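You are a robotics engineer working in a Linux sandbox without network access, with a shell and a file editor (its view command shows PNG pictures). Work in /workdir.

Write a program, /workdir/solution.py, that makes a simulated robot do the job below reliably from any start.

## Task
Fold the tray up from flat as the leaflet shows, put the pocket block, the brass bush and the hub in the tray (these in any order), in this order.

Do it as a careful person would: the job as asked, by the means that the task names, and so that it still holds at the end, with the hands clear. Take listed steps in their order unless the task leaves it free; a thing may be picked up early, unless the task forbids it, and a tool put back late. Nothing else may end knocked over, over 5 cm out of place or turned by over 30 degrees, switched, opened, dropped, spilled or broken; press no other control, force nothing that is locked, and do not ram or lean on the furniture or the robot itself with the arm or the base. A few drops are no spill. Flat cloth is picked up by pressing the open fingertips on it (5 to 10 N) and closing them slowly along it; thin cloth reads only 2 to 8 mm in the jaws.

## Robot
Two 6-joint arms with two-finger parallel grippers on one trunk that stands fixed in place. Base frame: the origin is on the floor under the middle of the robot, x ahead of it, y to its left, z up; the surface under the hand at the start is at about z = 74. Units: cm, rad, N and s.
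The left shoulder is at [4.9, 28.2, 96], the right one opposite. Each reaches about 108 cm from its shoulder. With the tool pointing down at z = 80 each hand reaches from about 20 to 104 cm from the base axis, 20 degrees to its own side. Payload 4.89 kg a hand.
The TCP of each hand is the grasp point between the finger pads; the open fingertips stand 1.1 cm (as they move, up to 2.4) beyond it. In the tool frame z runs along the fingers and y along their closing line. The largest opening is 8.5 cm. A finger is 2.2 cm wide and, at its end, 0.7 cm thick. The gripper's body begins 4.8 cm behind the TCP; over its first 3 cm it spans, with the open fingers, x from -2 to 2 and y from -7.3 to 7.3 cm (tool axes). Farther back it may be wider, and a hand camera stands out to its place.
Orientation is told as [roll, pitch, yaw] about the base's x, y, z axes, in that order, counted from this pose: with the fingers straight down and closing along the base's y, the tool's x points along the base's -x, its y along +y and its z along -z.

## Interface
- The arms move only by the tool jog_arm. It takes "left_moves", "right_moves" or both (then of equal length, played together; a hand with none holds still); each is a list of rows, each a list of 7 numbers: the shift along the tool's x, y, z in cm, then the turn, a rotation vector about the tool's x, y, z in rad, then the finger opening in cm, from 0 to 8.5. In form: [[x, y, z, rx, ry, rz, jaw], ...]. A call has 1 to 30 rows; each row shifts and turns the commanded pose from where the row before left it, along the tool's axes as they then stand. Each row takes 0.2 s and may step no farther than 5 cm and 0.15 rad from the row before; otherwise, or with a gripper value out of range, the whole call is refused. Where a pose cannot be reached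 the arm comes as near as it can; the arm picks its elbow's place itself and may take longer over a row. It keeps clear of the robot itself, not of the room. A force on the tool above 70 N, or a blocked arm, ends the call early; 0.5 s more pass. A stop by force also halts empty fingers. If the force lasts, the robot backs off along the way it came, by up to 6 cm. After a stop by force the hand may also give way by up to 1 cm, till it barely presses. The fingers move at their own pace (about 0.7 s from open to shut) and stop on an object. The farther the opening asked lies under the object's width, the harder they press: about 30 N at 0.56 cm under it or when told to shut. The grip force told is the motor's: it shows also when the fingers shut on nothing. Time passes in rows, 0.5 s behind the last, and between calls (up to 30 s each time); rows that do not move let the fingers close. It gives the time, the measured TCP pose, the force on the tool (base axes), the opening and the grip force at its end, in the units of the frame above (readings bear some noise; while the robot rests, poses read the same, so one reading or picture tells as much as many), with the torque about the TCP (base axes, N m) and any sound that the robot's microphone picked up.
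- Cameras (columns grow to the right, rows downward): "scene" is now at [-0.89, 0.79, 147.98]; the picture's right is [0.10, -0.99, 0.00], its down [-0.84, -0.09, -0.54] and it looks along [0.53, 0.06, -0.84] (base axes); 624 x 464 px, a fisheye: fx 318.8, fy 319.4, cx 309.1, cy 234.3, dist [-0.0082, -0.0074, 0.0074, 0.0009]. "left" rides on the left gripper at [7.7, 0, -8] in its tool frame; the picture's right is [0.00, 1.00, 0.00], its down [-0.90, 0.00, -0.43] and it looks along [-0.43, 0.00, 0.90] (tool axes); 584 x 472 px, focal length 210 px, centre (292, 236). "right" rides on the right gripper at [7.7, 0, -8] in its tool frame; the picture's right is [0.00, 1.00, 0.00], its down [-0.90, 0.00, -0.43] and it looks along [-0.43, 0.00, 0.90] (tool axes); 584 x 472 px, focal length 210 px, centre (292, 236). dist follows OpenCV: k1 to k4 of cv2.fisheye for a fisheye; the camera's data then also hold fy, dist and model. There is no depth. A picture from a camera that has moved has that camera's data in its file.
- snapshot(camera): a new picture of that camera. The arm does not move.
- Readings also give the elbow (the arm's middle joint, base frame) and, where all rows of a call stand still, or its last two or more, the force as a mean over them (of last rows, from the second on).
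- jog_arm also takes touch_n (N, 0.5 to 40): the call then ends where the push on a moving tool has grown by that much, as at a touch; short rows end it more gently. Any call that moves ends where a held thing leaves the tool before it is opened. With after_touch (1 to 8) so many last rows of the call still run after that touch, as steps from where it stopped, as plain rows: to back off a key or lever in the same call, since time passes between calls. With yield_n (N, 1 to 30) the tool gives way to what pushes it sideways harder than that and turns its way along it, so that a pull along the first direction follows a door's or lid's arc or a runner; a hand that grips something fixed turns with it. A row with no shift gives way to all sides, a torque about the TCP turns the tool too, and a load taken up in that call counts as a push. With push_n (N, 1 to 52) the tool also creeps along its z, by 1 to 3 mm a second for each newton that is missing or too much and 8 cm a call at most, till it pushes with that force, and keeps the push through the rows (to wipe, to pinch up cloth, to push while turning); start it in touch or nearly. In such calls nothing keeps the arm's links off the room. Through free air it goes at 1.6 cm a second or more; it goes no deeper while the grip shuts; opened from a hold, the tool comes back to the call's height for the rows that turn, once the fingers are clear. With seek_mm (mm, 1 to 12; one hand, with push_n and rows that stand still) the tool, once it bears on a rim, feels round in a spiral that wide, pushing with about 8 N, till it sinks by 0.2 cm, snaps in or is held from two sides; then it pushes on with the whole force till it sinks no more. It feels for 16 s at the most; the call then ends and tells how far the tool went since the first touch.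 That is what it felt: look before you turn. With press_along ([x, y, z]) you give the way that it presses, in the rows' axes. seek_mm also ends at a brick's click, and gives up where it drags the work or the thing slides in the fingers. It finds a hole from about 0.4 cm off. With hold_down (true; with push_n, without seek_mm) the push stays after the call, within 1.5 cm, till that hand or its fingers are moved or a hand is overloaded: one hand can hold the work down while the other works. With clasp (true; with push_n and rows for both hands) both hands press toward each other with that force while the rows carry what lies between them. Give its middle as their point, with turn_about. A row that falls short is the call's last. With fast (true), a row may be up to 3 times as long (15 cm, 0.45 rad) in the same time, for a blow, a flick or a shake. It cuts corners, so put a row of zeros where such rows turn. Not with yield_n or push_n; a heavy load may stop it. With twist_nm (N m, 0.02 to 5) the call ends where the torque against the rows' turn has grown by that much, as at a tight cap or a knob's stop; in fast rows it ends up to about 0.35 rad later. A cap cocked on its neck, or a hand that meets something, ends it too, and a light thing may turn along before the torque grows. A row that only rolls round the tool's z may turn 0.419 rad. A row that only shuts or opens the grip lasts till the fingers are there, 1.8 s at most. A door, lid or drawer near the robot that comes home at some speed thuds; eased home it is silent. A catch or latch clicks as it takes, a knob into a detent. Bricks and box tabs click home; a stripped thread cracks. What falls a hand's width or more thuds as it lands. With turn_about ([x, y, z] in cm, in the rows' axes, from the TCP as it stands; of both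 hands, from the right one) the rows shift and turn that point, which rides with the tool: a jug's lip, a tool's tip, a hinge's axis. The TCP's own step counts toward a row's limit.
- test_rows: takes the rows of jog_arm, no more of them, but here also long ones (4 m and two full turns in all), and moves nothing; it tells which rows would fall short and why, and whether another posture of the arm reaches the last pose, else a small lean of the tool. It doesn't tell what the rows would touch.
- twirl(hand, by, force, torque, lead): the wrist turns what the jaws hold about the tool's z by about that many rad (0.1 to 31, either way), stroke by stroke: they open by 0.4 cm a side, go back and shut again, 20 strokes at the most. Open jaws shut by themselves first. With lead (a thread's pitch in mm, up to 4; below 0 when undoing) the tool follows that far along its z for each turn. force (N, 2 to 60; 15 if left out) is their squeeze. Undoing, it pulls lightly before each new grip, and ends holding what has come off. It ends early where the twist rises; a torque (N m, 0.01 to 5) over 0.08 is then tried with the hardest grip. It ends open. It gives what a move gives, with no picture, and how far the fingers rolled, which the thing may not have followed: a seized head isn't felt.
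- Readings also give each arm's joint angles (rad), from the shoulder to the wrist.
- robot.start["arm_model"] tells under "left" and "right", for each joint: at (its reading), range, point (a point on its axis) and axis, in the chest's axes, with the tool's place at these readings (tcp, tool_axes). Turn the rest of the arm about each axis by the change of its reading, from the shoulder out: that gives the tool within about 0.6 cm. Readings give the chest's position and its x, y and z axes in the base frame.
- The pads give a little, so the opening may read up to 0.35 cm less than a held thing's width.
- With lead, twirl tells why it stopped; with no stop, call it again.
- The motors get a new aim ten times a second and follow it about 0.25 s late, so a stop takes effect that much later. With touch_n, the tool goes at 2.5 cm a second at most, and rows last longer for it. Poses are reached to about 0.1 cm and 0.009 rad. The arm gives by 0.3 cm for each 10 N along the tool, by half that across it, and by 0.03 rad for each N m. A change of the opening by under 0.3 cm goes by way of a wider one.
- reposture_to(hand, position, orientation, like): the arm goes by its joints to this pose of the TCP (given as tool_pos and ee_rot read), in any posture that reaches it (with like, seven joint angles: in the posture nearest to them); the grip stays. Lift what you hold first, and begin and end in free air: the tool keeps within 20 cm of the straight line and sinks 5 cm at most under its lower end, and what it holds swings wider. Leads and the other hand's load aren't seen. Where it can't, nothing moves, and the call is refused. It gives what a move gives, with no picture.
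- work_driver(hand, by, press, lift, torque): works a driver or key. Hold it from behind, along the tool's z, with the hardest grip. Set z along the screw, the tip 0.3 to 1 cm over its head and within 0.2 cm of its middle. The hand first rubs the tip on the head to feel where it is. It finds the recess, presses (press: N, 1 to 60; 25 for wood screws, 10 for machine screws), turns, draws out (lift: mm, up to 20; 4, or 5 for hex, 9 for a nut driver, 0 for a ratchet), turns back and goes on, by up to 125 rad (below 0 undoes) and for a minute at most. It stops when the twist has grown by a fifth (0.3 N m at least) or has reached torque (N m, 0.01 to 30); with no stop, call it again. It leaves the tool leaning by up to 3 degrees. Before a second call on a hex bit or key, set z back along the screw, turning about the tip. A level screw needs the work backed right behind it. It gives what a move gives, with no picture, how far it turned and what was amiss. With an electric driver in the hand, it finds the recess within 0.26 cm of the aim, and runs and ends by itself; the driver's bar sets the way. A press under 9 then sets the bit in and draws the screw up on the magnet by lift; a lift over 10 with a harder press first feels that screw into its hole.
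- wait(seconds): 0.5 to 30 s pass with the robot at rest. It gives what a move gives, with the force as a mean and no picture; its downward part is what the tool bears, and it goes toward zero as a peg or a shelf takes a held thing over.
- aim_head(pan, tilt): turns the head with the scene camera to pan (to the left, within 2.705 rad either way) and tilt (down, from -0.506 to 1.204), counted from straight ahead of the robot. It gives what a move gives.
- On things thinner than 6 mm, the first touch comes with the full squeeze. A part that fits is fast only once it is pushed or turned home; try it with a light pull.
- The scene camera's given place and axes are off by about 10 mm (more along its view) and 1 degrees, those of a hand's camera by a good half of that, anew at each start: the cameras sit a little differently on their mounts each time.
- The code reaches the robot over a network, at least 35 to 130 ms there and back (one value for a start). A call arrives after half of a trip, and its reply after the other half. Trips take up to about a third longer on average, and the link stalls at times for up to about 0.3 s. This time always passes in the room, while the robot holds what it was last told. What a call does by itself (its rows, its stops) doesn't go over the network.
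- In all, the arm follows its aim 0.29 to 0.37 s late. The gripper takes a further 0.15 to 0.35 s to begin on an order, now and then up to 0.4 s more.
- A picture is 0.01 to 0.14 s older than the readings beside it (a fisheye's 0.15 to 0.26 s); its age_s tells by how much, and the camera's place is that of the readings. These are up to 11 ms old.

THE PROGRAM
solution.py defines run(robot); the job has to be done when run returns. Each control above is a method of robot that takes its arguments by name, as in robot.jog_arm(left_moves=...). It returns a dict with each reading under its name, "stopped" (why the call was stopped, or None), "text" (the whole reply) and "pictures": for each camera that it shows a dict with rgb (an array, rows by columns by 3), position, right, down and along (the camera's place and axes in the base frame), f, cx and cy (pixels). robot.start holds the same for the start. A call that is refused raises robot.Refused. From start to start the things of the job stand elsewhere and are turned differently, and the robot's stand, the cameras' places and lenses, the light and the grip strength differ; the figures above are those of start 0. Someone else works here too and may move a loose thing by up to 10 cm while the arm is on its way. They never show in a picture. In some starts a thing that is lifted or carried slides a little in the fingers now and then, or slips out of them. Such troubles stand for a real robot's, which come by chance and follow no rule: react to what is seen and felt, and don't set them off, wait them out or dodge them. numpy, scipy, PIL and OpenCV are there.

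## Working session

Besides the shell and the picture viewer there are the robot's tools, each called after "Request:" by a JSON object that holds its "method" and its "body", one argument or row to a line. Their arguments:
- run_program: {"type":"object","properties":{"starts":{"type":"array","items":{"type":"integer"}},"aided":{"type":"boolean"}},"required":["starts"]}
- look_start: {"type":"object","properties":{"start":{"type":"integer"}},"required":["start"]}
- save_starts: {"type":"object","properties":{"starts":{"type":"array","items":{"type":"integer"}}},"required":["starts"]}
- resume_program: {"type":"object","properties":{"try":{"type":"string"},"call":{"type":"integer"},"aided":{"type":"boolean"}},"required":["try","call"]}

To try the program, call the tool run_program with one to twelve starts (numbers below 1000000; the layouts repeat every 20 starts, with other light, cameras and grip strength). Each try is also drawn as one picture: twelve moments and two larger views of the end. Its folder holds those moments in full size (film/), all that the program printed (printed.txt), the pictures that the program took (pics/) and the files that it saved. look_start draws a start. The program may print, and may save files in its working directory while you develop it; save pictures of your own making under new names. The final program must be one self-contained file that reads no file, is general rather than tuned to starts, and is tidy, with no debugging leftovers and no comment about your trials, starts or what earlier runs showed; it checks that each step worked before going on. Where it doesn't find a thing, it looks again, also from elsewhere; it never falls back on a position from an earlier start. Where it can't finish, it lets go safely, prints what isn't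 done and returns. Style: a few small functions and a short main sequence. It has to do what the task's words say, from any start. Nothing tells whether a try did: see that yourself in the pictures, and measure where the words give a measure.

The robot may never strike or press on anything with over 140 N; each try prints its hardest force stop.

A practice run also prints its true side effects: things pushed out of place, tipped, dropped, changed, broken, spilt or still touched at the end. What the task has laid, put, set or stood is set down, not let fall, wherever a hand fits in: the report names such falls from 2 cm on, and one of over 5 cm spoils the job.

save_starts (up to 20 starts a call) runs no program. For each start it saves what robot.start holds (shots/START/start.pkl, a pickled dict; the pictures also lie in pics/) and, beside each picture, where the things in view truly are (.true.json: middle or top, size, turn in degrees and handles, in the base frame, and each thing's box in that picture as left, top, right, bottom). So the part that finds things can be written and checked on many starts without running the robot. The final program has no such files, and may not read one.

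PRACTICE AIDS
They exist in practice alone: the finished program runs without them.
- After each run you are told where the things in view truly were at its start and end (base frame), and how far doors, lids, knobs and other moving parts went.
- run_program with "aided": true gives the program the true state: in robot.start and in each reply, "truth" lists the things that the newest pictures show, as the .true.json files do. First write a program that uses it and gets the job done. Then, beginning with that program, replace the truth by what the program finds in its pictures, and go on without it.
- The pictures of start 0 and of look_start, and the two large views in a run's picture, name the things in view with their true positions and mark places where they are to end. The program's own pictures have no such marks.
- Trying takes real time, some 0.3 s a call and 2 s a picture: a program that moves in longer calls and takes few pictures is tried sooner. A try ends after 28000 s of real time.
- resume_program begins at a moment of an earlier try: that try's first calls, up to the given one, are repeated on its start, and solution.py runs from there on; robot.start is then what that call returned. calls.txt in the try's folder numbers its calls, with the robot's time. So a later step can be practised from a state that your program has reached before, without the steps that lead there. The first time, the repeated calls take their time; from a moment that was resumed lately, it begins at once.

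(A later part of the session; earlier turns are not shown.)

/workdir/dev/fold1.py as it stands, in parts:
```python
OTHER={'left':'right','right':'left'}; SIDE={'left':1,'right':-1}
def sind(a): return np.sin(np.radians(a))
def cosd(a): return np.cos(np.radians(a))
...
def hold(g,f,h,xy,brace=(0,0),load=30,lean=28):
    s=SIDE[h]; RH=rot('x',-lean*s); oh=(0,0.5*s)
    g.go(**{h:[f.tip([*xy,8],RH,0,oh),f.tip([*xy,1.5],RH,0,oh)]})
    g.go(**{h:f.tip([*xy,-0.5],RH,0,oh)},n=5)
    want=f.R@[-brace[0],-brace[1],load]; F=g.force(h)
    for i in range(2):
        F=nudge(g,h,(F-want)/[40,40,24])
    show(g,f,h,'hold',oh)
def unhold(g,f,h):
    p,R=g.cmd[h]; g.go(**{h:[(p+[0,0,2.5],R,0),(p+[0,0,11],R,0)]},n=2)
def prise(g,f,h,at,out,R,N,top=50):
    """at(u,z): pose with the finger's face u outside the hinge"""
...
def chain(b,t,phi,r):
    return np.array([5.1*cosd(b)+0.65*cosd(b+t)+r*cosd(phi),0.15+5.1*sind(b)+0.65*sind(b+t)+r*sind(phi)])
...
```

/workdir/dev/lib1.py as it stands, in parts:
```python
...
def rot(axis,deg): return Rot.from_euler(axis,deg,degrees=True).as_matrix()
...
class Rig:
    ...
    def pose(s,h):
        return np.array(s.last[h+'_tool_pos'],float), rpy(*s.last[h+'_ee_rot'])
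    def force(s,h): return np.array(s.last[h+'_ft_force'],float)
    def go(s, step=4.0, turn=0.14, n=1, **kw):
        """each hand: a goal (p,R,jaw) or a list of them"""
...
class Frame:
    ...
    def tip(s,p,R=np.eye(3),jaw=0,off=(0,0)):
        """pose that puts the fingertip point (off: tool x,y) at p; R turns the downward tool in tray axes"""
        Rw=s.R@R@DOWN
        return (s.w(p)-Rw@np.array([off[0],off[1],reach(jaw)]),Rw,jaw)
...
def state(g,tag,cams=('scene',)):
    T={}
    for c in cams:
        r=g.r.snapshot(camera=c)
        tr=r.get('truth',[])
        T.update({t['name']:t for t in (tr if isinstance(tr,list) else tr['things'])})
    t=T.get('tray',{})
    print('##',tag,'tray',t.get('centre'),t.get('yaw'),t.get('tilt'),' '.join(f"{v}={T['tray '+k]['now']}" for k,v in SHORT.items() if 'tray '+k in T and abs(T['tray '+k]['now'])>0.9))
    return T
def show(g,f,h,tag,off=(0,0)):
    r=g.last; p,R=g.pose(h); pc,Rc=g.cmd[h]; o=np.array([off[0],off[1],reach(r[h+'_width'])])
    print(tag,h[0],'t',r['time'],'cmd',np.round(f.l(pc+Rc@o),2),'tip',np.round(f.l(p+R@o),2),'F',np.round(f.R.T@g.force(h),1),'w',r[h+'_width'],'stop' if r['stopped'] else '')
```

```bash
cd /workdir && cat > dev/fold2.py <<'EOF'
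def steady(g,f,k):
    s=SIDE[k]; RY=rot('z',-90*s)
    def at(j,z): return f.tip([0,s*11.0,z],RY,j)
    g.go(**{k:[at(8.5,10),at(8.5,6.5)]}); state(g,'above',(k,))
    for j,z in ((8.5,5.6),(8.5,5.2),(7.8,4.95),(7.1,4.7),(6.4,4.45)):
        g.go(**{k:at(j,z)},n=3); show(g,f,k,'close'); state(g,'close',(k,))
def flap2(g,f,h):
    s=SIDE[h]; k=OTHER[h]; o=(-1.1,0); C=(h,k); RY=rot('z',-90*s)
    def at(u,z): return f.tip([0,s*(16.6+u),z],RY,off=o)
    g.go(**{h:at(5.5,9),k:f.tip([0,-s*6,9],rot('x',28*s))})
    hold(g,f,k,(0,-s*6),(0,4*s))
    prise(g,f,h,at,np.array([0,s,0]),4.8,11,58)
    def face(b,t,phi):
        n=np.array([sind(phi),-cosd(phi)])
        p=chain(b,t,phi,4.8)+0.15*n-[0.15,1.2] if phi<90 else chain(b,t,phi,3.6)+0.05*n
        return at(p[0]-5.75,p[1])
    def path(*keys): return [face(*(np.array(a)+(np.array(b)-a)*i/5)) for a,b in zip(keys,keys[1:]) for i in range(1,6)]
    g.go(**{h:at(5.2,0.7)})
    K=[(0,0,24),(8,5,52),(45,5,90),(90,10,135),(91,45,165)]
    g.go(**{h:path(*K)},n=2); show(g,f,h,'rolled',o); state(g,'rolled',(k,))
def tuck2(g,f,h,first=True):
    s=SIDE[h]; k=OTHER[h]; C=(k,)
    def inner(p,j,yaw=0): return f.tip([0,s*(10.85+p[0]),p[1]],rot('z',yaw),j,(0,-s*j/2))
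    def pt(t,phi): return chain(91,t,phi,3.4)+0.1*np.array([sind(phi),-cosd(phi)])
    p=pt(45,165)+[0.4,0.1]
    g.go(**{h:inner(p,0)},turn=0.12); show(g,f,h,'turned'); state(g,'turned',C)
    g.go(**{h:[inner(p,j) for j in (1,2,3,4,5,6.5)]},n=2); show(g,f,h,'open',(0,-s*3.25)); state(g,'open',C)
    g.go(**{h:inner(pt(60,180),6.5)},n=4); show(g,f,h,f'dn',(0,-s*3.25)); state(g,'dn',C)
    if first:
        unhold(g,f,k); state(g,'unheld',C); steady(g,f,k)
    print('MARK',g.last['time'])
    for t,phi in ((80,200),(90,225)):
        g.go(**{h:inner(pt(t,phi),6.5)},n=4); show(g,f,h,f'dn{phi}',(0,-s*3.25)); state(g,'dn',C)
    g.go(**{h:[inner(pt(90,225),j) for j in (5.8,5.1,4.4,3.7)]},n=2); show(g,f,h,'closed',(0,-s*1.85)); state(g,'closed',C)
    for phi in (235,245,255,265,275):
        p=pt(90,phi); j=0.2-p[0]
        g.go(**{h:inner(p,j)},n=4); show(g,f,h,f'in{phi}',(0,-s*j/2)); state(g,f"in grip {g.last[h+'_gripper_force']}",(h,k))
        print([l for l in g.last['text'].split('\n') if 'sound' in l or 'click' in l])
    p,R=g.cmd[h]
    g.go(**{h:(p,R,0)},n=4); show(g,f,h,'shut'); print([l for l in g.last['text'].split('\n') if 'sound' in l or 'click' in l]); state(g,'shut',C)
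    g.go(**{h:(p,R,4)},n=4); state(g,'opened',C)
    g.go(**{h:(p+[0,0,8],R,4)},n=4); state(g,'up',C)
    p,R=g.cmd[k]; g.go(**{k:(p+[0,0,8],R,g.jaw[k])},n=4); state(g,'up',(h,k))
EOF
cat dev/lib1.py dev/fold1.py dev/fold2.py > solution.py && cat >> solution.py <<'EOF'
def run(robot):
    g=Rig(robot); f=Frame([62.55,6.6],-17.3)
    flap2(g,f,'left')
    tuck2(g,f,'left')
EOF
```

```text
(no output)
```

Request:
{"method": "resume_program", "body": {
  "try": "013_start0",
  "call": 72,
  "aided": true
}}

```text
start 0: the program ran to its end; ended at 274 s after 67 calls; force stops 0; side effects: none; picture: runs/016_start0/film.png
truly, at the start (base frame, cm): tray middle [62.6, 6.7, 74.1], turned -107.0 degrees; pocket block middle [63.9, 34.2, 75.1], turned -90.0 degrees; tray inside top [63.0, 6.6, 74.3], turned -107.0 degrees; brass bush middle [76.1, -9.9, 75.6], turned 118.0 degrees; hub middle [62.8, -21.3, 75.3], turned 105.0 degrees; tray left front ear middle [58.3, 21.9, 74.1], turned to 0.0 degrees (shut 90.0, open 0.0); tray left wall top middle [67.4, 22.3, 74.1], turned to 0.0 degrees (shut 90.0, open 0.0); tray left inner wall middle [68.2, 25.0, 74.1], turned to 0.0 degrees (shut 90.0, open 0.0); tray left outer wall middle [66.5, 19.5, 74.1], turned to 0.0 degrees (shut 90.0, open 0.0); tray right inner wall middle [57.0, -11.6, 74.1], turned to 0.0 degrees (shut 90.0, open 0.0); tray right back ear middle [66.9, -8.4, 74.1], turned to 0.0 degrees (shut 90.0, open 0.0); tray right wall top middle [57.8, -8.8, 74.1], turned to 0.0 degrees (shut 90.0, open 0.0); tray left back ear middle [74.7, 16.8, 74.1], turned to 0.0 degrees (shut 90.0, open 0.0); tray right outer wall middle [58.7, -6.1, 74.1], turned to 0.0 degrees (shut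 90.0, open 0.0); tray front wall middle [54.3, 9.3, 74.1], turned to 0.0 degrees (shut 90.0, open 0.0); tray back wall middle [70.9, 4.2, 74.1], turned to 0.0 degrees (shut 90.0, open 0.0)
truly, at the end (base frame, cm): tray middle [62.4, 6.6, 74.1], turned -107.0 degrees; pocket block middle [63.9, 34.2, 75.1], turned -90.0 degrees; tray inside top [62.8, 6.5, 74.3], turned -107.0 degrees; brass bush middle [76.1, -9.9, 75.6], turned 118.0 degrees; hub middle [62.8, -21.3, 75.3], turned 105.0 degrees; tray left inner wall middle [65.9, 17.9, 79.7], turned to 80.5 degrees (shut 90.0, open 0.0); tray left wall top middle [66.6, 20.1, 78.5], turned to 27.8 degrees (shut 90.0, open 0.0); tray left front ear middle [61.9, 18.3, 77.0], turned to 78.8 degrees (shut 90.0, open 0.0); tray left back ear middle [69.5, 16.0, 77.0], turned to 78.5 degrees (shut 90.0, open 0.0); tray left outer wall middle [66.1, 18.5, 76.2], turned to 51.6 degrees (shut 90.0, open 0.0); tray right back ear middle [63.0, -5.2, 77.0], turned to 76.8 degrees (shut 90.0, open 0.0); tray right front ear middle [55.3, -2.9, 77.0], turned to 75.0 degrees (shut 90.0, open 0.0); tray right outer wall middle [58.5, -6.2, 74.2], turned to 0.6 degrees (shut 90.0, open 0.0); tray right wall top middle [57.6, -8.9, 74.2], turned to -0.0 degrees (shut 90.0, open 0.0); tray front wall middle [56.1, 8.6, 76.7], turned to 79.4 degrees (shut 90.0, open 0.0); tray back wall middle [68.8, 4.7, 76.7], turned to 79.0 degrees (shut 90.0, open 0.0)
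truly, parts that move: tray left front ear turns from 90 (shut) to 0 (open) degrees: 0 at the start, 0 to 151.4 on the way, 78.8 at the end; tray left wall top turns from 90 (shut) to 0 (open) degrees: 0 at the start, 0 to 56.8 on the way, 27.8 at the end; tray left inner wall turns from 90 (shut) to 0 (open) degrees: 0 at the start, 0 to 139 on the way, 80.5 at the end; tray left outer wall turns from 90 (shut) to 0 (open) degrees: 0 at the start, -0.1 to 94 on the way, 51.6 at the end; tray right inner wall turns from 90 (shut) to 0 (open) degrees: 0 at the start, 0 to 0 on the way, -0 at the end; tray right back ear turns from 90 (shut) to 0 (open) degrees: 0 at the start, 0 to 153 on the way, 76.8 at the end; tray right wall top turns from 90 (shut) to 0 (open) degrees: 0 at the start, 0 to 0 on the way, -0 at the end; tray left back ear turns from 90 (shut) to 0 (open) degrees: 0 at the start, 0 to 150.2 on the way, 78.5 at the end
 [-0.6 -0.6  6.7] w 7.21 
## close tray [62.4, 6.7, 74.1] -108.0 0 F=87.0 lfe=89.7 lbe=89.7 rfe=76.1 rbe=78.5 lo=90.1 lt=15.1 li=80.8
close r t 247.8 cmd [ -0.   -11.     4.43] tip [ -0.14 -11.11   4.74] F [-0.8 -0.5  7.2] w 6.34 
## close tray [62.4, 6.7, 74.1] -108.0 0 F=92.2 lfe=89.7 lbe=89.7 rfe=76.4 rbe=78.7 lo=90.1 lt=15.1 li=80.8
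MARK 247.8
dn200 l t 249.4 cmd [-0.    6.89  4.3 ] tip [-0.12  6.71  4.26] F [-0.2  0.2  2.4] w 6.57 
## dn tray [62.4, 6.7, 74.1] -108.0 0 F=92.2 lfe=89.8 lbe=89.8 rfe=76.5 rbe=78.7 lo=90.4 lt=15.7 li=97.2
dn225 l t 251.0 cmd [0.   7.64 2.92] tip [-0.14  7.45  2.97] F [ 0.7 -0.1  1.9] w 6.57 
## dn tray [62.4, 6.7, 74.1] -108.0 0 F=92.1 lfe=89.8 lbe=89.8 rfe=76.5 rbe=78.7 lo=90.4 lt=15.7 li=116.7
closed l t 253.4 cmd [0.   7.64 2.91] tip [-0.14  7.46  2.8 ] F [-0.5  0.8  1.1] w 3.76 
## closed tray [62.4, 6.7, 74.2] -107.0 0 F=92.1 lfe=89.5 lbe=89.5 rfe=76.0 rbe=78.2 lo=88.5 lt=13.0 li=120.8
in235 l t 256.1 cmd [0.   8.08 2.5 ] tip [-0.16  7.97  2.59] F [-0.   3.1  4.5] w 2.9 
## in grip 4.1 tray [62.4, 6.6, 74.1] -108.0 0 F=92.0 lfe=90.0 lbe=90.0 rfe=78.1 rbe=80.0 lo=90.5 lt=12.6 li=130.5
[]
in245 l t 258.2 cmd [0.   8.58 2.19] tip [-0.04  8.38  2.2 ] F [0.  1.7 4.1] w 2.3 
## in grip 2.1 tray [62.4, 6.4, 74.1] -108.0 0 F=92.0 lfe=90.0 lbe=90.0 rfe=78.4 rbe=80.7 lo=90.5 lt=13.3 li=139.0
[]
in255 l t 260.9 cmd [0.   9.13 1.98] tip [-0.04  8.79  2.12] F [ 0.4 -0.2  5. ] w 2.07 
## in grip 6.5 tray [62.4, 6.4, 74.1] -108.0 0 F=92.0 lfe=90.0 lbe=90.1 rfe=78.5 rbe=80.8 lo=90.5 lt=20.2 li=136.6
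[]
in265 l t 263.5 cmd [-0.    9.72  1.86] tip [-0.04  9.31  1.97] F [-0.2 -4.7  5.3] w 1.64 
## in grip 11.9 tray [62.4, 6.5, 74.1] -108.0 0 F=91.9 lfe=90.2 lbe=90.2 rfe=78.6 rbe=80.8 lo=90.6 lt=34.5 li=131.2
[]
in275 l t 266.1 cmd [-0.   10.31  1.84] tip [-0.14  9.96  1.81] F [ 1.8 -2.7  1.6] w 1.06 
## in grip 13.1 tray [62.4, 6.5, 74.1] -107.0 0 F=91.8 lfe=90.1 lbe=90.1 rfe=78.4 rbe=80.1 lo=90.6 lt=51.9 li=124.7
[]
shut l t 268.1 cmd [-0.   10.68  1.84] tip [-0.18 10.41  1.74] F [ 1.2 -2.1  1.2] w 0.89 
[]
## shut tray [62.4, 6.5, 74.1] -107.0 0 F=91.8 lfe=89.9 lbe=89.9 rfe=78.3 rbe=79.8 lo=90.6 lt=56.8 li=122.4
## opened tray [62.4, 6.5, 74.2] -107.0 0 F=91.9 lfe=89.5 lbe=89.5 rfe=78.2 rbe=79.8 lo=88.4 lt=40.2 li=115.1
## up tray [62.4, 6.6, 74.2] -107.0 0 F=92.1 lfe=88.4 lbe=88.4 rfe=77.1 rbe=78.8 lo=51.7 lt=27.8 li=80.6
## up tray [62.4, 6.6, 74.1] -107.0 0 F=79.4 B=79.0 lfe=78.8 lbe=78.5 rfe=75.0 rbe=76.8 lo=51.6 lt=27.8 li=80.5
```

```bash
cd /workdir; sed 's/tray \[/[/' runs/016*/printed.txt | cut -c1-170 | head -36
```

```text
hold r t 205.5 cmd [-0.13 -5.94 -1.17] tip [-0.23 -6.17  0.11] F [-2.1 -3.7 28.6] w 0.0 
  edge l t 211.2 cmd [-0.   22.31 -0.12] tip [-0.16 22.64  0.03] F [-1.1 13.8  4.4] w 0.0 
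prise 14.3 13.8 4.61 [-1.   5.7  5.5] 7.7
## prised [62.4, 6.7, 74.1] -107.0 0 F=76.8 B=75.0 lfe=77.7 lbe=77.2 rfe=75.8 rbe=78.4 lt=12.5 li=48.8
## dropped [62.4, 6.7, 74.1] -107.0 0 F=76.8 B=75.0 lfe=77.7 lbe=77.2 rfe=75.8 rbe=78.4 lt=1.6 li=21.3
rolled l t 224.8 cmd [0.   6.83 6.68] tip [-0.16  6.71  6.7 ] F [0.5 1.1 2.6] w 0.0 
## rolled [62.4, 6.7, 74.1] -107.0 0 F=76.8 B=74.9 lfe=107.0 lbe=104.9 rfe=75.7 rbe=78.3 lo=94.0 lt=18.2 li=56.5
turned l t 228.4 cmd [0.   7.44 6.78] tip [-0.09  7.25  6.82] F [-0.5  1.4  1.4] w 0.0 
## turned [62.4, 6.7, 74.1] -107.0 0 F=76.8 B=74.9 lfe=93.0 lbe=92.7 rfe=75.7 rbe=78.2 lo=91.1 lt=17.6 li=59.1
open l t 231.7 cmd [-0.    7.44  6.79] tip [-0.1   7.19  6.74] F [-0.1 -0.8  1.9] w 6.57 
## open [62.4, 6.7, 74.1] -107.0 0 F=76.8 B=74.9 lfe=88.0 lbe=87.9 rfe=75.7 rbe=78.2 lo=84.8 lt=16.4 li=69.9
dn l t 233.3 cmd [-0.    6.79  5.68] tip [-0.2   6.59  5.64] F [-0.5 -0.1  2.2] w 6.57 
## dn [62.4, 6.7, 74.1] -107.0 0 F=76.8 B=74.9 lfe=90.7 lbe=91.1 rfe=75.7 rbe=78.2 lo=90.2 lt=16.5 li=78.7
## unheld [62.4, 6.7, 74.1] -108.0 0 F=76.6 B=74.7 lfe=90.5 lbe=90.8 rfe=75.7 rbe=78.2 lo=90.1 lt=16.2 li=79.7
## above [62.4, 6.7, 74.1] -108.0 0 F=76.6 lfe=90.4 lbe=90.7 rfe=75.7 rbe=78.2 lo=90.0 lt=15.4 li=80.6
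close r t 239.9 cmd [ -0.  -11.    5.6] tip [ -0.08 -11.11   5.53] F [ 0.4  0.1 -0.4] w 8.52 
## close [62.4, 6.7, 74.1] -108.0 0 F=76.6 lfe=90.4 lbe=90.7 rfe=75.7 rbe=78.2 lo=90.0 lt=15.4 li=80.7
close r t 241.4 cmd [ -0.  -11.    5.2] tip [ -0.12 -11.14   5.35] F [-1.5 -0.5  4.3] w 8.55 
## close [62.4, 6.7, 74.1] -108.0 0 F=77.0 lfe=90.3 lbe=90.6 rfe=76.0 rbe=78.4 lo=90.0 lt=15.3 li=80.7
close r t 243.4 cmd [ -0.   -11.     4.89] tip [ -0.1  -11.13   5.12] F [-0.3 -0.6  6. ] w 7.64 
## close [62.4, 6.7, 74.1] -108.0 0 F=84.2 lfe=89.6 lbe=89.6 rfe=75.9 rbe=78.3 lo=90.1 lt=15.3 li=80.7
close r t 246.0 cmd [ -0.   -11.     4.74] tip [ -0.16 -11.13   4.96] F [-0.6 -0.6  6.7] w 7.21 
## close [62.4, 6.7, 74.1] -108.0 0 F=87.0 lfe=89.7 lbe=89.7 rfe=76.1 rbe=78.5 lo=90.1 lt=15.1 li=80.8
close r t 247.8 cmd [ -0.   -11.     4.43] tip [ -0.14 -11.11   4.74] F [-0.8 -0.5  7.2] w 6.34 
## close [62.4, 6.7, 74.1] -108.0 0 F=92.2 lfe=89.7 lbe=89.7 rfe=76.4 rbe=78.7 lo=90.1 lt=15.1 li=80.8
MARK 247.8
dn200 l t 249.4 cmd [-0.    6.89  4.3 ] tip [-0.12  6.71  4.26] F [-0.2  0.2  2.4] w 6.57 
## dn [62.4, 6.7, 74.1] -108.0 0 F=92.2 lfe=89.8 lbe=89.8 rfe=76.5 rbe=78.7 lo=90.4 lt=15.7 li=97.2
dn225 l t 251.0 cmd [0.   7.64 2.92] tip [-0.14  7.45  2.97] F [ 0.7 -0.1  1.9] w 6.57 
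## dn [62.4, 6.7, 74.1] -108.0 0 F=92.1 lfe=89.8 lbe=89.8 rfe=76.5 rbe=78.7 lo=90.4 lt=15.7 li=116.7
closed l t 253.4 cmd [0.   7.64 2.91] tip [-0.14  7.46  2.8 ] F [-0.5  0.8  1.1] w 3.76 
## closed [62.4, 6.7, 74.2] -107.0 0 F=92.1 lfe=89.5 lbe=89.5 rfe=76.0 rbe=78.2 lo=88.5 lt=13.0 li=120.8
in235 l t 256.1 cmd [0.   8.08 2.5 ] tip [-0.16  7.97  2.59] F [-0.   3.1  4.5] w 2.9 
## in grip 4.1 [62.4, 6.6, 74.1] -108.0 0 F=92.0 lfe=90.0 lbe=90.0 rfe=78.1 rbe=80.0 lo=90.5 lt=12.6 li=130.5
[]
in245 l t 258.2 cmd [0.   8.58 2.19] tip [-0.04  8.38  2.2 ] F [0.  1.7 4.1] w 2.3 
```

```bash
cd /workdir && tail -14 runs/016*/calls.txt | tr '\n' ';'; grep -E "^(85|top) " runs/013*/printed.txt; cat dev/lib1.py dev/fold1.py dev/fold2.py > solution.py && cat >> solution.py <<'EOF'
def run(robot):
    g=Rig(robot); f=Frame([62.55,6.6],-17.3); h='left'; k='right'
    g.jaw[h]=0
    for i in range(7):
        p,R=g.cmd[h]
        g.go(**{h:(p+[0,0,-0.25],R,0)},n=3); show(g,f,h,'drag'); print([l for l in g.last['text'].split('\n') if 'sound' in l or 'click' in l]); state(g,f"grip {g.last[h+'_gripper_force']}",(k,))
        if g.force(h)[2]>50: break
    p,R=g.cmd[h]
    g.go(**{h:(g.pose(h)[0]*[0,0,1]+p*[1,1,0],R,0)},n=4); p,R=g.cmd[h]
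    g.go(**{h:(p,R,4)},n=4); state(g,'opened',(k,))
    g.go(**{h:(p+[0,0,8],R,4)},n=4); state(g,'up',(k,))
    p,R=g.cmd[k]; g.go(**{k:(p+[0,0,8],R,g.jaw[k])},n=4); state(g,'up',(h,k))
EOF
```

```text
126 263.5 s snapshot;127 263.6 s snapshot;128 266.1 s jog_arm;129 266.1 s snapshot;130 266.1 s snapshot;131 268.1 s jog_arm;132 268.2 s snapshot;133 270.3 s jog_arm;134 270.4 s snapshot;135 271.9 s jog_arm;136 272.0 s snapshot;137 274.2 s jog_arm;138 274.2 s snapshot;139 274.3 s snapshot;85 l t 21.8 cmd [-6.51 -0.    3.93] tip [-6.66 -0.03  4.  ] F [-3.5  1.9  1.3] w 0.0 
top l t 25.0 cmd [-3.46  6.    2.81] tip [-3.67  5.88  2.9 ] F [-4.2 -2.7  2.4] w 0.0 
85 r t 63.9 cmd [ 6.51 -0.    3.93] tip [ 6.59 -0.07  4.11] F [ 4.1 -1.1  1.3] w 0.0 
top r t 67.1 cmd [ 3.46 -6.    2.81] tip [ 3.62 -6.03  3.  ] F [3.6 2.  3. ] w 0.0 
```

Request:
{"method": "resume_program", "body": {
  "try": "016_start0",
  "call": 132,
  "aided": true
}}

```text
start 0: the program ran to its end; ended at 282 s after 22 calls; force stops 0; side effects: none; picture: runs/017_start0/film.png
truly, at the start (base frame, cm): tray middle [62.6, 6.7, 74.1], turned -107.0 degrees; pocket block middle [63.9, 34.2, 75.1], turned -90.0 degrees; tray inside top [63.0, 6.6, 74.3], turned -107.0 degrees; brass bush middle [76.1, -9.9, 75.6], turned 118.0 degrees; hub middle [62.8, -21.3, 75.3], turned 105.0 degrees; tray left front ear middle [58.3, 21.9, 74.1], turned to 0.0 degrees (shut 90.0, open 0.0); tray left wall top middle [67.4, 22.3, 74.1], turned to 0.0 degrees (shut 90.0, open 0.0); tray left inner wall middle [68.2, 25.0, 74.1], turned to 0.0 degrees (shut 90.0, open 0.0); tray left outer wall middle [66.5, 19.5, 74.1], turned to 0.0 degrees (shut 90.0, open 0.0); tray right inner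 wall middle [57.0, -11.6, 74.1], turned to 0.0 degrees (shut 90.0, open 0.0); tray right back ear middle [66.9, -8.4, 74.1], turned to 0.0 degrees (shut 90.0, open 0.0); tray right wall top middle [57.8, -8.8, 74.1], turned to 0.0 degrees (shut 90.0, open 0.0); tray left back ear middle [74.7, 16.8, 74.1], turned to 0.0 degrees (shut 90.0, open 0.0); tray right outer wall middle [58.7, -6.1, 74.1], turned to 0.0 degrees (shut 90.0, open 0.0); tray front wall middle [54.3, 9.3, 74.1], turned to 0.0 degrees (shut 90.0, open 0.0); tray back wall middle [70.9, 4.2, 74.1], turned to 0.0 degrees (shut 90.0, open 0.0)
truly, at the end (base frame, cm): tray middle [62.6, 6.7, 74.1], turned -107.0 degrees; pocket block middle [63.9, 34.2, 75.1], turned -90.0 degrees; tray inside top [63.0, 6.6, 74.3], turned -107.0 degrees; brass bush middle [76.1, -9.9, 75.6], turned 118.0 degrees; hub middle [62.8, -21.3, 75.3], turned 105.0 degrees; tray left inner wall middle [66.0, 17.9, 79.4], turned to 80.3 degrees (shut 90.0, open 0.0); tray left wall top middle [66.7, 20.2, 78.5], turned to 33.9 degrees (shut 90.0, open 0.0); tray left front ear middle [62.0, 18.4, 77.0], turned to 78.6 degrees (shut 90.0, open 0.0); tray left back ear middle [69.7, 16.1, 77.0], turned to 78.3 degrees (shut 90.0, open 0.0); tray left outer wall middle [66.2, 18.6, 76.1], turned to 51.1 degrees (shut 90.0, open 0.0); tray right front ear middle [55.4, -2.8, 77.0], turned to 74.8 degrees (shut 90.0, open 0.0); tray right back ear middle [63.1, -5.2, 77.0], turned to 73.8 degrees (shut 90.0, open 0.0); tray right outer wall middle [58.6, -6.1, 74.2], turned to 1.0 degrees (shut 90.0, open 0.0); tray right wall top middle [57.8, -8.8, 74.2], turned to -0.0 degrees (shut 90.0, open 0.0); tray front wall middle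 [56.2, 8.7, 76.7], turned to 79.4 degrees (shut 90.0, open 0.0); tray back wall middle [68.9, 4.8, 76.7], turned to 79.0 degrees (shut 90.0, open 0.0)
truly, parts that move: tray left front ear turns from 90 (shut) to 0 (open) degrees: 0 at the start, 0 to 105.2 on the way, 78.6 at the end; tray left wall top turns from 90 (shut) to 0 (open) degrees: 0 at the start, 0 to 33.9 on the way, 33.9 at the end; tray left inner wall turns from 90 (shut) to 0 (open) degrees: 0 at the start, 0 to 138.8 on the way, 80.3 at the end; tray left outer wall turns from 90 (shut) to 0 (open) degrees: 0 at the start, -0.1 to 93.6 on the way, 51.1 at the end; tray right inner wall turns from 90 (shut) to 0 (open) degrees: 0 at the start, 0 to 0 on the way, -0 at the end; tray right back ear turns from 90 (shut) to 0 (open) degrees: 0 at the start, 0 to 80.5 on the way, 73.8 at the end; tray right wall top turns from 90 (shut) to 0 (open) degrees: 0 at the start, 0 to 0 on the way, -0 at the end; tray left back ear turns from 90 (shut) to 0 (open) degrees: 0 at the start, 0 to 103.2 on the way, 78.3 at the end
drag l t 266.2 cmd [ 0.01 10.54  2.1 ] tip [-0.01 10.57  2.31] F [1.1 1.2 6.4] w 0.92 
[]
## grip 29.9 tray [62.5, 6.7, 74.1] -107.0 0 F=90.6 B=88.2 lfe=89.9 lbe=89.9 rfe=76.3 rbe=74.5 lo=90.6 li=122.0
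drag l t 267.6 cmd [ 0.01 10.54  1.85] tip [-0.01 10.56  2.3 ] F [ 0.   0.9 13.7] w 0.92 
[]
## grip 29.8 tray [62.5, 6.7, 74.1] -107.0 0 F=90.6 B=88.3 lfe=89.9 lbe=89.9 rfe=76.3 rbe=74.4 lo=90.5 li=121.3
drag l t 269.0 cmd [ 0.01 10.54  1.6 ] tip [-0.01 10.56  2.31] F [-4.4  3.  17.9] w 0.92 
[]
## grip 30.1 tray [62.5, 6.7, 74.1] -107.0 0 F=90.6 B=88.3 lfe=89.9 lbe=89.9 rfe=76.3 rbe=74.3 lo=90.5 li=120.8
drag l t 270.4 cmd [ 0.01 10.54  1.35] tip [-0.   10.56  2.31] F [-8.   2.9 23.9] w 0.92 
[]
## grip 29.9 tray [62.5, 6.7, 74.1] -107.0 0 F=90.6 B=88.3 lfe=89.9 lbe=90.0 rfe=76.3 rbe=74.3 lo=90.5 li=120.4
drag l t 271.8 cmd [ 0.01 10.54  1.1 ] tip [ 0.01 10.55  2.3 ] F [-9.5  3.5 32. ] w 0.92 
[]
## grip 29.6 tray [62.5, 6.7, 74.1] -107.0 0 F=90.6 B=88.4 lfe=90.0 lbe=90.0 rfe=76.3 rbe=74.3 lo=90.5 li=120.0
drag l t 273.2 cmd [ 0.01 10.54  0.85] tip [ 0.02 10.55  2.29] F [-7.6  3.1 33.5] w 0.92 
[]
## grip 30.2 tray [62.5, 6.7, 74.1] -107.0 0 F=90.6 B=88.4 lfe=90.0 lbe=90.0 rfe=76.3 rbe=74.2 lo=90.5 li=119.5
drag l t 274.6 cmd [ 0.01 10.54  0.6 ] tip [ 0.04 10.54  2.28] F [-6.8  1.7 38.3] w 0.92 
[]
## grip 29.8 tray [62.5, 6.7, 74.1] -107.0 0 F=90.6 B=88.4 lfe=89.9 lbe=90.0 rfe=76.3 rbe=74.2 lo=90.5 li=119.0
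## opened tray [62.5, 6.6, 74.1] -107.0 0 F=90.0 B=88.8 lfe=89.4 lbe=89.3 rfe=76.2 rbe=75.3 lo=87.4 li=107.2
## up tray [62.6, 6.7, 74.2] -107.0 1 F=89.1 B=88.8 lfe=86.3 lbe=86.1 rfe=76.1 rbe=75.2 lo=51.2 li=80.3 ro=1.2
## up tray [62.6, 6.7, 74.1] -107.0 0 F=79.4 B=79.0 lfe=78.6 lbe=78.3 rfe=74.8 rbe=73.8 lo=51.1 lt=33.9 li=80.3 ro=1.0
```

```bash
cd /workdir && cat > dev/fold3.py <<'EOF'
def sounds(g): 
    L=[l for l in g.last['text'].split('\n') if 'sound' in l or 'click' in l]
    if L: print(L)
def between(*keys,n=5): return [np.array(a,float)+(np.array(b,float)-a)*i/n for a,b in zip(keys,keys[1:]) for i in range(1,n+1)]
def normal(phi): return np.array([sind(phi),-cosd(phi)])
def stand(g,f,h):
    s=SIDE[h]; k=OTHER[h]; o=(-1.1,0); RY=rot('z',-90*s)
    def at(u,z): return f.tip([0,s*(16.6+u),z],RY,off=o)
    g.go(**{h:at(5.5,9),k:f.tip([0,-s*6,9],rot('x',28*s))})
    hold(g,f,k,(0,-s*6),(0,4*s))
    prise(g,f,h,at,np.array([0,s,0]),4.8,11,58)
    def face(b,t,phi):
        p=chain(b,t,phi,4.8)+0.15*normal(phi)-[0.15,1.2] if phi<90 else chain(b,t,phi,3.6)+0.05*normal(phi)
        return at(p[0]-5.75,p[1])
    g.go(**{h:at(5.2,0.7)})
    K=[(0,0,24),(8,5,52),(45,5,90),(90,8,133)]
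    g.go(**{h:[face(*q) for q in between(*K)]},n=2); show(g,f,h,'stood',o); state(g,'stood',(k,))
    g.go(**{h:[face(*q) for q in between(K[3],K[2])]+[at(0,8)]}); state(g,'rest',(k,))
def crease(g,f,h):
    s=SIDE[h]; k=OTHER[h]; o=(-1.1,0); C=(k,)
    def at(p,lean): return f.tip([0,s*(10.85+p[0]),p[1]],rot('x',-s*lean)@rot('z',-90*s),off=o)
    def face(b,t,phi,lean): return at(chain(b,t,phi,1.1)+0.15*normal(phi),lean)
    g.go(**{h:[at([6,6.5],20),face(42,4,70,20)]}); state(g,'near',C)
    K=[(42,4,70,20),(89,15,148,5),(89,20,180,0)]
    for a,b in zip(K,K[1:]):
        g.go(**{h:[face(*q) for q in between(a,b)]},n=2); show(g,f,h,str(b),o); state(g,'roll',C)
    for t,dz,lean in ((35,0.3,0),(60,0.6,0),(90,0.8,0),(100,0.8,-10),(105,0.8,-15)):
        p=chain(89,t,180-lean,1.1)+0.15*normal(180-lean)-[0,dz]
        g.go(**{h:at(p,lean)},n=4); show(g,f,h,f't{t}',o); state(g,'press',(h,k))
    g.r.wait(seconds=3)
    g.go(**{h:[face(89,90,200,0),face(80,65,175,0),face(60,50,145,0),at([3,9],0)]},n=2); state(g,'creased',(h,k))
    print('MARK',g.last['time'])
def tuck3(g,f,h):
    s=SIDE[h]; k=OTHER[h]; C=(k,)
    def inner(p,j): return f.tip([0,s*(10.85+p[0]),p[1]],np.eye(3),j,(0,-s*j/2))
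    def pt(b,t,phi): return chain(b,t,phi,3.4)+0.15*normal(phi)+[0.4*(phi<180)*sind(phi),0]
    g.go(**{h:inner([2,11],6.5)}); state(g,'over',(h,k))
    K=[(40,55,140),(55,58,160),(88,75,200),(90,90,228)]
    g.go(**{h:inner(pt(*K[0]),6.5)})
    for a,b in zip(K,K[1:]):
        g.go(**{h:[inner(pt(*q),6.5) for q in between(a,b)]},n=1); show(g,f,h,str(b),(0,-s*3.25)); state(g,'dn',C)
    g.go(**{h:[inner(pt(*K[-1]),j) for j in (5.8,5.1,4.4,3.6)]},n=2); show(g,f,h,'closed',(0,-s*1.8)); state(g,'closed',C)
    for phi in (240,250,260,270):
        p=pt(90,90,phi); j=0.15-p[0]
        g.go(**{h:inner(p,j)},n=4); show(g,f,h,f'in{phi}',(0,-s*j/2)); sounds(g); state(g,f"in grip {g.last[h+'_gripper_force']}",(h,k))
    p,R=g.cmd[h]
    g.go(**{h:(p,R,0)},n=4); show(g,f,h,'shut'); sounds(g); state(g,'shut',C)
    g.go(**{h:(p,R,4)},n=4); state(g,'opened',C)
    g.go(**{h:(p+[0,0,8],R,4)},n=4); unhold(g,f,k); state(g,'up',(h,k))
EOF
sed -i "s/print('##',tag,'tray',t.get('centre'),t.get('yaw'),t.get('tilt'),/print('##',tag,*t.get('centre',[])[:2],t.get('tilt'),/" dev/lib1.py
cat dev/lib1.py dev/fold1.py dev/fold3.py > solution.py && cat >> solution.py <<'EOF'
def run(robot):
    g=Rig(robot); f=Frame([62.55,6.6],-17.3)
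    stand(g,f,'left')
    crease(g,f,'left')
    tuck3(g,f,'left')
EOF
```

```text
(no output)
```

Request:
{"method": "resume_program", "body": {
  "try": "013_start0",
  "call": 72,
  "aided": true
}}

```text
start 0: the program ran to its end; ended at 277 s after 75 calls; force stops 0; side effects: despatch left inner is still touched; picture: runs/018_start0/film.png
truly, at the start (base frame, cm): tray middle [62.6, 6.7, 74.1], turned -107.0 degrees; pocket block middle [63.9, 34.2, 75.1], turned -90.0 degrees; tray inside top [63.0, 6.6, 74.3], turned -107.0 degrees; brass bush middle [76.1, -9.9, 75.6], turned 118.0 degrees; hub middle [62.8, -21.3, 75.3], turned 105.0 degrees; tray left front ear middle [58.3, 21.9, 74.1], turned to 0.0 degrees (shut 90.0, open 0.0); tray left wall top middle [67.4, 22.3, 74.1], turned to 0.0 degrees (shut 90.0, open 0.0); tray left inner wall middle [68.2, 25.0, 74.1], turned to 0.0 degrees (shut 90.0, open 0.0); tray left outer wall middle [66.5, 19.5, 74.1], turned to 0.0 degrees (shut 90.0, open 0.0); tray right inner wall middle [57.0, -11.6, 74.1], turned to 0.0 degrees (shut 90.0, open 0.0); tray right back ear middle [66.9, -8.4, 74.1], turned to 0.0 degrees (shut 90.0, open 0.0); tray right wall top middle [57.8, -8.8, 74.1], turned to 0.0 degrees (shut 90.0, open 0.0); tray left back ear middle [74.7, 16.8, 74.1], turned to 0.0 degrees (shut 90.0, open 0.0); tray right outer wall middle [58.7, -6.1, 74.1], turned to 0.0 degrees (shut 90.0, open 0.0); tray front wall middle [54.3, 9.3, 74.1], turned to 0.0 degrees (shut 90.0, open 0.0); tray back wall middle [70.9, 4.2, 74.1], turned to 0.0 degrees (shut 90.0, open 0.0)
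truly, at the end (base frame, cm): tray middle [62.1, 5.5, 74.1], turned -108.0 degrees; pocket block middle [63.9, 34.2, 75.1], turned -90.0 degrees; tray inside top [62.5, 5.4, 74.3], turned -108.0 degrees; brass bush middle [76.1, -9.9, 75.6], turned 118.0 degrees; hub middle [62.8, -21.3, 75.3], turned 105.0 degrees; tray left inner wall middle [66.0, 18.0, 82.1], turned to 3.9 degrees (shut 90.0, open 0.0); tray left wall top middle [65.9, 17.5, 79.3], turned to 4.2 degrees (shut 90.0, open 0.0); tray left outer wall middle [65.6, 16.6, 76.6], turned to 70.9 degrees (shut 90.0, open 0.0); tray left back ear middle [69.9, 14.4, 77.5], turned to 82.1 degrees (shut 90.0, open 0.0); tray left front ear middle [60.8, 17.3, 77.5], turned to 82.2 degrees (shut 90.0, open 0.0); tray right front ear middle [54.1, -3.7, 77.5], turned to 75.4 degrees (shut 90.0, open 0.0); tray right back ear middle [63.4, -6.5, 77.5], turned to 78.0 degrees (shut 90.0, open 0.0); tray front wall middle [55.1, 7.7, 76.5], turned to 63.9 degrees (shut 90.0, open 0.0); tray back wall middle [69.0, 3.3, 76.5], turned to 63.8 degrees (shut 90.0, open 0.0); tray right outer wall middle [58.1, -7.3, 74.2], turned to 0.1 degrees (shut 90.0, open 0.0); tray right wall top middle [57.2, -10.0, 74.2], turned to -0.0 degrees (shut 90.0, open 0.0)
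truly, parts that move: tray left front ear turns from 90 (shut) to 0 (open) degrees: 0 at the start, 0 to 147.7 on the way, 82.2 at the end; tray left wall top turns from 90 (shut) to 0 (open) degrees: 0 at the start, -14.7 to 43.9 on the way, 4.2 at the end; tray left inner wall turns from 90 (shut) to 0 (open) degrees: 0 at the start, -20.5 to 48.4 on the way, 3.9 at the end; tray left outer wall turns from 90 (shut) to 0 (open) degrees: 0 at the start, -0.1 to 107.1 on the way, 70.9 at the end; tray right inner wall turns from 90 (shut) to 0 (open) degrees: 0 at the start, 0 to 0 on the way, -0 at the end; tray right back ear turns from 90 (shut) to 0 (open) degrees: 0 at the start, 0 to 79.5 on the way, 78 at the end; tray right wall top turns from 90 (shut) to 0 (open) degrees: 0 at the start, 0 to 0 on the way, -0 at the end; tray left back ear turns from 90 (shut) to 0 (open) degrees: 0 at the start, 0 to 147.7 on the way, 82.1 at the end
 lfe=113.2 lbe=112.7 rfe=75.5 rbe=78.0 lo=97.4 lt=39.9 li=40.2
t100 l t 239.1 cmd [-0.    9.19  4.3 ] tip [-0.03  9.07  5.75] F [-6.2  1.6 31.6] w 0.0 
## press 62.4 6.7 0 F=72.0 B=72.2 lfe=113.9 lbe=113.5 rfe=75.5 rbe=78.0 lo=97.4 lt=40.5 li=41.7
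t105 l t 240.8 cmd [-0.    9.21  4.15] tip [0.   9.02 5.74] F [-5.7  4.2 35.3] w 0.0 
## press 62.4 6.7 0 F=72.5 B=72.6 lfe=114.9 lbe=114.4 rfe=75.5 rbe=78.0 lo=97.5 lt=41.6 li=41.8
## creased 62.5 6.7 0 F=73.1 B=73.1 lfe=77.7 lbe=77.3 rfe=75.5 rbe=78.0 lo=56.0 lt=23.8 li=21.6
MARK 246.8
## over 62.5 6.7 0 F=73.1 B=73.1 lfe=77.7 lbe=77.3 rfe=75.5 rbe=78.0 lo=56.0 lt=23.8 li=21.6
(55, 58, 160) l t 253.1 cmd [-0.   10.51  6.24] tip [-0.08 10.42  6.05] F [-0.2  0.4 -0.1] w 6.54 
## dn 62.5 6.7 0 F=73.1 B=73.1 lfe=77.7 lbe=77.3 rfe=75.5 rbe=78.0 lo=56.0 lt=23.8 li=21.6
(88, 75, 200) l t 254.9 cmd [-0.    7.16  4.43] tip [-0.04  7.2   4.23] F [-0.6  1.4 -0.3] w 6.57 
## dn 62.5 6.7 0 F=73.1 B=73.1 lfe=78.1 lbe=78.0 rfe=75.5 rbe=78.0 lo=59.5 lt=23.8 li=21.5
(90, 90, 228) l t 256.7 cmd [-0.    7.81  2.84] tip [-0.07  7.82  2.77] F [0.8 1.6 1.2] w 6.57 
## dn 62.5 6.7 0 F=73.1 B=73.1 lfe=77.7 lbe=77.3 rfe=75.5 rbe=78.0 lo=51.0 lt=28.5 li=25.0
closed l t 259.1 cmd [0.   7.81 2.83] tip [-0.    7.99  3.55] F [-2.2  4.4 21.1] w 3.73 
## closed 62.5 6.7 0 F=73.1 B=73.1 lfe=87.0 lbe=87.0 rfe=75.5 rbe=78.0 lo=82.8 lt=7.8 li=6.5
in240 l t 261.3 cmd [-0.    8.37  2.4 ] tip [0.02 8.38 3.58] F [-6.9  3.2 31.1] w 2.94 
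## in grip 8.0 62.5 6.7 0 F=73.1 B=73.1 lfe=89.3 lbe=89.3 rfe=75.5 rbe=78.0 lo=89.1 li=6.1
in250 l t 263.4 cmd [-0.    8.9   2.12] tip [0.07 8.88 3.52] F [-5.3  1.1 34.7] w 2.3 
## in grip 4.2 62.5 6.7 0 F=73.0 B=72.9 lfe=93.8 lbe=93.8 rfe=75.5 rbe=78.0 lo=91.5 lt=-12.3 li=12.9
in260 l t 266.5 cmd [0.   9.46 1.93] tip [0.04 9.29 3.08] F [-4.3 -1.3 33.2] w 1.77 
## in grip 7.6 62.5 6.7 0 F=64.8 B=64.8 lfe=147.7 lbe=147.6 rfe=75.5 rbe=78.0 lo=107.1 lt=-14.7 li=-20.5
in270 l t 268.6 cmd [ 0.   10.05  1.84] tip [0.01 9.76 3.23] F [-2.6 -1.8 31.4] w 1.52 
## in grip 25.9 62.5 6.7 0 F=63.7 B=63.6 lfe=130.5 lbe=130.4 rfe=75.5 rbe=78.0 lo=103.0 lt=-13.0 li=-14.7
shut l t 270.2 cmd [-0.   10.52  1.85] tip [ 0.08 10.3   3.29] F [-5.3 -2.  40. ] w 1.37 
## shut 62.5 6.7 0 F=63.7 B=63.6 lfe=125.9 lbe=125.8 rfe=75.5 rbe=78.0 lo=101.9 lt=-12.2 li=-13.2
## opened 62.5 6.7 0 F=63.9 B=63.8 lfe=87.4 lbe=87.3 rfe=75.5 rbe=78.0 lo=85.6 lt=5.3 li=4.6
## up 62.1 5.5 0 F=63.9 B=63.8 lfe=82.2 lbe=82.1 rfe=75.4 rbe=78.0 lo=70.9 lt=4.2 li=3.9
```

```bash
cd /workdir; cat runs/018*/printed.txt | cut -c1-150 | head -30
```

```text
hold r t 205.5 cmd [-0.12 -5.97 -1.22] tip [-0.26 -6.2   0.12] F [-2.  -4.6 31. ] w 0.0 
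  edge l t 211.2 cmd [ 0.   22.34 -0.12] tip [-0.13 22.63  0.04] F [-0.5 15.3  6.4] w 0.0 
prise 15.4 15.3 4.64 [-0.3  5.   5.8] 7.6
## prised 62.4 6.7 0 F=76.8 B=75.0 lbe=77.2 rfe=75.6 rbe=78.4 li=48.4
## dropped 62.4 6.7 0 F=76.8 B=75.0 lfe=77.7 lbe=77.2 rfe=75.6 rbe=78.4 li=21.2
stood l t 223.1 cmd [-0.    8.34  8.56] tip [-0.13  8.26  8.47] F [-1.   1.4  1.3] w 0.0 
## stood 62.4 6.7 0 F=76.8 B=74.9 lfe=89.5 lbe=89.7 rfe=75.6 rbe=78.3 lo=89.8 lt=9.8 li=37.4
## rest 62.4 6.7 0 F=76.8 B=74.9 lfe=77.7 lbe=77.3 rfe=75.6 rbe=78.3 lo=47.2 lt=2.5 li=22.0
## near 62.4 6.7 0 F=76.8 B=74.9 lfe=77.7 lbe=77.3 rfe=75.6 rbe=78.3 lo=45.3 lt=3.0 li=23.8
(89, 15, 148, 5) l t 229.7 cmd [0.   9.93 6.59] tip [-0.07  9.97  6.53] F [-0.3  4.1  0.9] w 0.0 
## roll 62.4 6.7 0 F=76.8 B=74.9 lfe=112.7 lbe=109.3 rfe=75.6 rbe=78.2 lo=95.0 lt=8.6 li=26.2
(89, 20, 180, 0) l t 232.5 cmd [0.   9.63 6.01] tip [-0.06  9.55  6.34] F [-2.4  1.4  9.1] w 0.0 
## roll 62.4 6.7 0 F=74.5 B=72.6 lfe=120.0 lbe=114.1 rfe=75.5 rbe=78.0 lo=96.8 lt=13.0 li=34.5
t35 l t 234.1 cmd [0.   9.48 5.64] tip [-0.04  9.31  6.15] F [-2.4 -1.  12.2] w 0.0 
## press 62.4 6.7 0 F=72.5 B=71.1 lfe=117.4 lbe=113.8 rfe=75.5 rbe=78.0 lo=97.2 lt=21.6 li=41.4
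t60 l t 235.7 cmd [-0.    9.28  5.13] tip [-0.03  9.11  5.85] F [-4.8  0.3 19.3] w 0.0 
## press 62.4 6.7 0 F=71.3 B=71.3 lfe=112.0 lbe=110.9 rfe=75.5 rbe=78.0 lo=97.0 lt=38.8 li=40.7
t90 l t 237.4 cmd [-0.    9.19  4.61] tip [-0.02  9.05  5.79] F [-7.1  2.3 29.2] w 0.0 
## press 62.4 6.7 0 F=71.6 B=71.8 lfe=113.2 lbe=112.7 rfe=75.5 rbe=78.0 lo=97.4 lt=39.9 li=40.2
t100 l t 239.1 cmd [-0.    9.19  4.3 ] tip [-0.03  9.07  5.75] F [-6.2  1.6 31.6] w 0.0 
## press 62.4 6.7 0 F=72.0 B=72.2 lfe=113.9 lbe=113.5 rfe=75.5 rbe=78.0 lo=97.4 lt=40.5 li=41.7
t105 l t 240.8 cmd [-0.    9.21  4.15] tip [0.   9.02 5.74] F [-5.7  4.2 35.3] w 0.0 
## press 62.4 6.7 0 F=72.5 B=72.6 lfe=114.9 lbe=114.4 rfe=75.5 rbe=78.0 lo=97.5 lt=41.6 li=41.8
## creased 62.5 6.7 0 F=73.1 B=73.1 lfe=77.7 lbe=77.3 rfe=75.5 rbe=78.0 lo=56.0 lt=23.8 li=21.6
MARK 246.8
## over 62.5 6.7 0 F=73.1 B=73.1 lfe=77.7 lbe=77.3 rfe=75.5 rbe=78.0 lo=56.0 lt=23.8 li=21.6
(55, 58, 160) l t 253.1 cmd [-0.   10.51  6.24] tip [-0.08 10.42  6.05] F [-0.2  0.4 -0.1] w 6.54 
## dn 62.5 6.7 0 F=73.1 B=73.1 lfe=77.7 lbe=77.3 rfe=75.5 rbe=78.0 lo=56.0 lt=23.8 li=21.6
(88, 75, 200) l t 254.9 cmd [-0.    7.16  4.43] tip [-0.04  7.2   4.23] F [-0.6  1.4 -0.3] w 6.57 
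## dn 62.5 6.7 0 F=73.1 B=73.1 lfe=78.1 lbe=78.0 rfe=75.5 rbe=78.0 lo=59.5 lt=23.8 li=21.5
```

```bash
cd /workdir && tail -n +73 runs/018*/calls.txt | head -24 | tr '\n' ';' && python - <<'EOF'
import re
s=open('dev/fold3.py').read()
a=s.index('def crease'); b=s.index('def tuck3')
new='''def steady(g,f,k):
    s=SIDE[k]; RY=rot('z',-90*s)
    def at(j,z): return f.tip([0,s*11.0,z],RY,j)
    g.go(**{k:[at(8.5,10),at(8.5,6.2)]})
    g.go(**{k:[at(j,z) for j,z in ((8.5,5.2),(7.8,4.95),(7.1,4.7),(6.4,4.45),(6.2,3.9))]},n=3); show(g,f,k,'steady'); state(g,'steady',(k,))
def crease(g,f,h):
    s=SIDE[h]; k=OTHER[h]; o=(-1.1,0); C=(k,)
    def at(p,lean): return f.tip([0,s*(10.85+p[0]),p[1]],rot('x',-s*lean)@rot('z',-90*s),off=o)
    def face(b,t,phi,lean,push=0): return at(chain(b,t,phi,1.2)+(0.15-push)*normal(phi),lean)
    g.go(**{h:[at([6.5,6.5],30),face(40,3,65,30)]}); state(g,'near',C)
    K=[(40,3,65,30,0),(65,5,93,15,0),(90,8,124,0,0.1),(90,25,150,0,0.35),(90,50,180,0,0.4)]
    for a,b in zip(K,K[1:]):
        g.go(**{h:[face(*q) for q in between(a,b)]},n=1); show(g,f,h,str(b),o); state(g,'roll',C)
    for t,dz,lean in ((70,0.6,0),(90,0.8,0),(100,0.8,-10),(105,0.8,-15)):
        p=chain(90,t,180-lean,1.2)+0.15*normal(180-lean)-[0,dz]
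        g.go(**{h:at(p,lean)},n=4); show(g,f,h,f't{t}',o); state(g,'press',(h,k))
    g.r.wait(seconds=3)
    g.go(**{h:[face(89,90,200,0),face(80,65,175,0),face(60,50,145,0),at([3,9],0)]},n=2); state(g,'creased',(h,k))
    print('MARK',g.last['time'])
'''
open('dev/fold3.py','w').write(s[:a]+new+s[b:])
EOF
cat dev/lib1.py dev/fold1.py dev/fold3.py > solution.py && cat >> solution.py <<'EOF'
def run(robot):
    g=Rig(robot); f=Frame([62.55,6.6],-17.3)
    stand(g,f,'left')
    unhold(g,f,'right'); steady(g,f,'right')
    crease(g,f,'left')
EOF
```

```text
73 199.3 s jog_arm;74 200.6 s jog_arm;75 202.4 s jog_arm;76 203.9 s jog_arm;77 205.5 s jog_arm;78 206.8 s jog_arm;79 208.2 s jog_arm;80 210.1 s jog_arm;81 211.2 s jog_arm;82 213.0 s jog_arm;83 213.0 s snapshot;84 214.4 s jog_arm;85 214.5 s snapshot;86 215.4 s jog_arm;87 223.1 s jog_arm;88 223.3 s snapshot;89 225.2 s jog_arm;90 225.3 s snapshot;91 226.8 s jog_arm;92 226.9 s snapshot;93 229.7 s jog_arm;94 229.7 s snapshot;95 232.5 s jog_arm;96 232.5 s snapshot;
```

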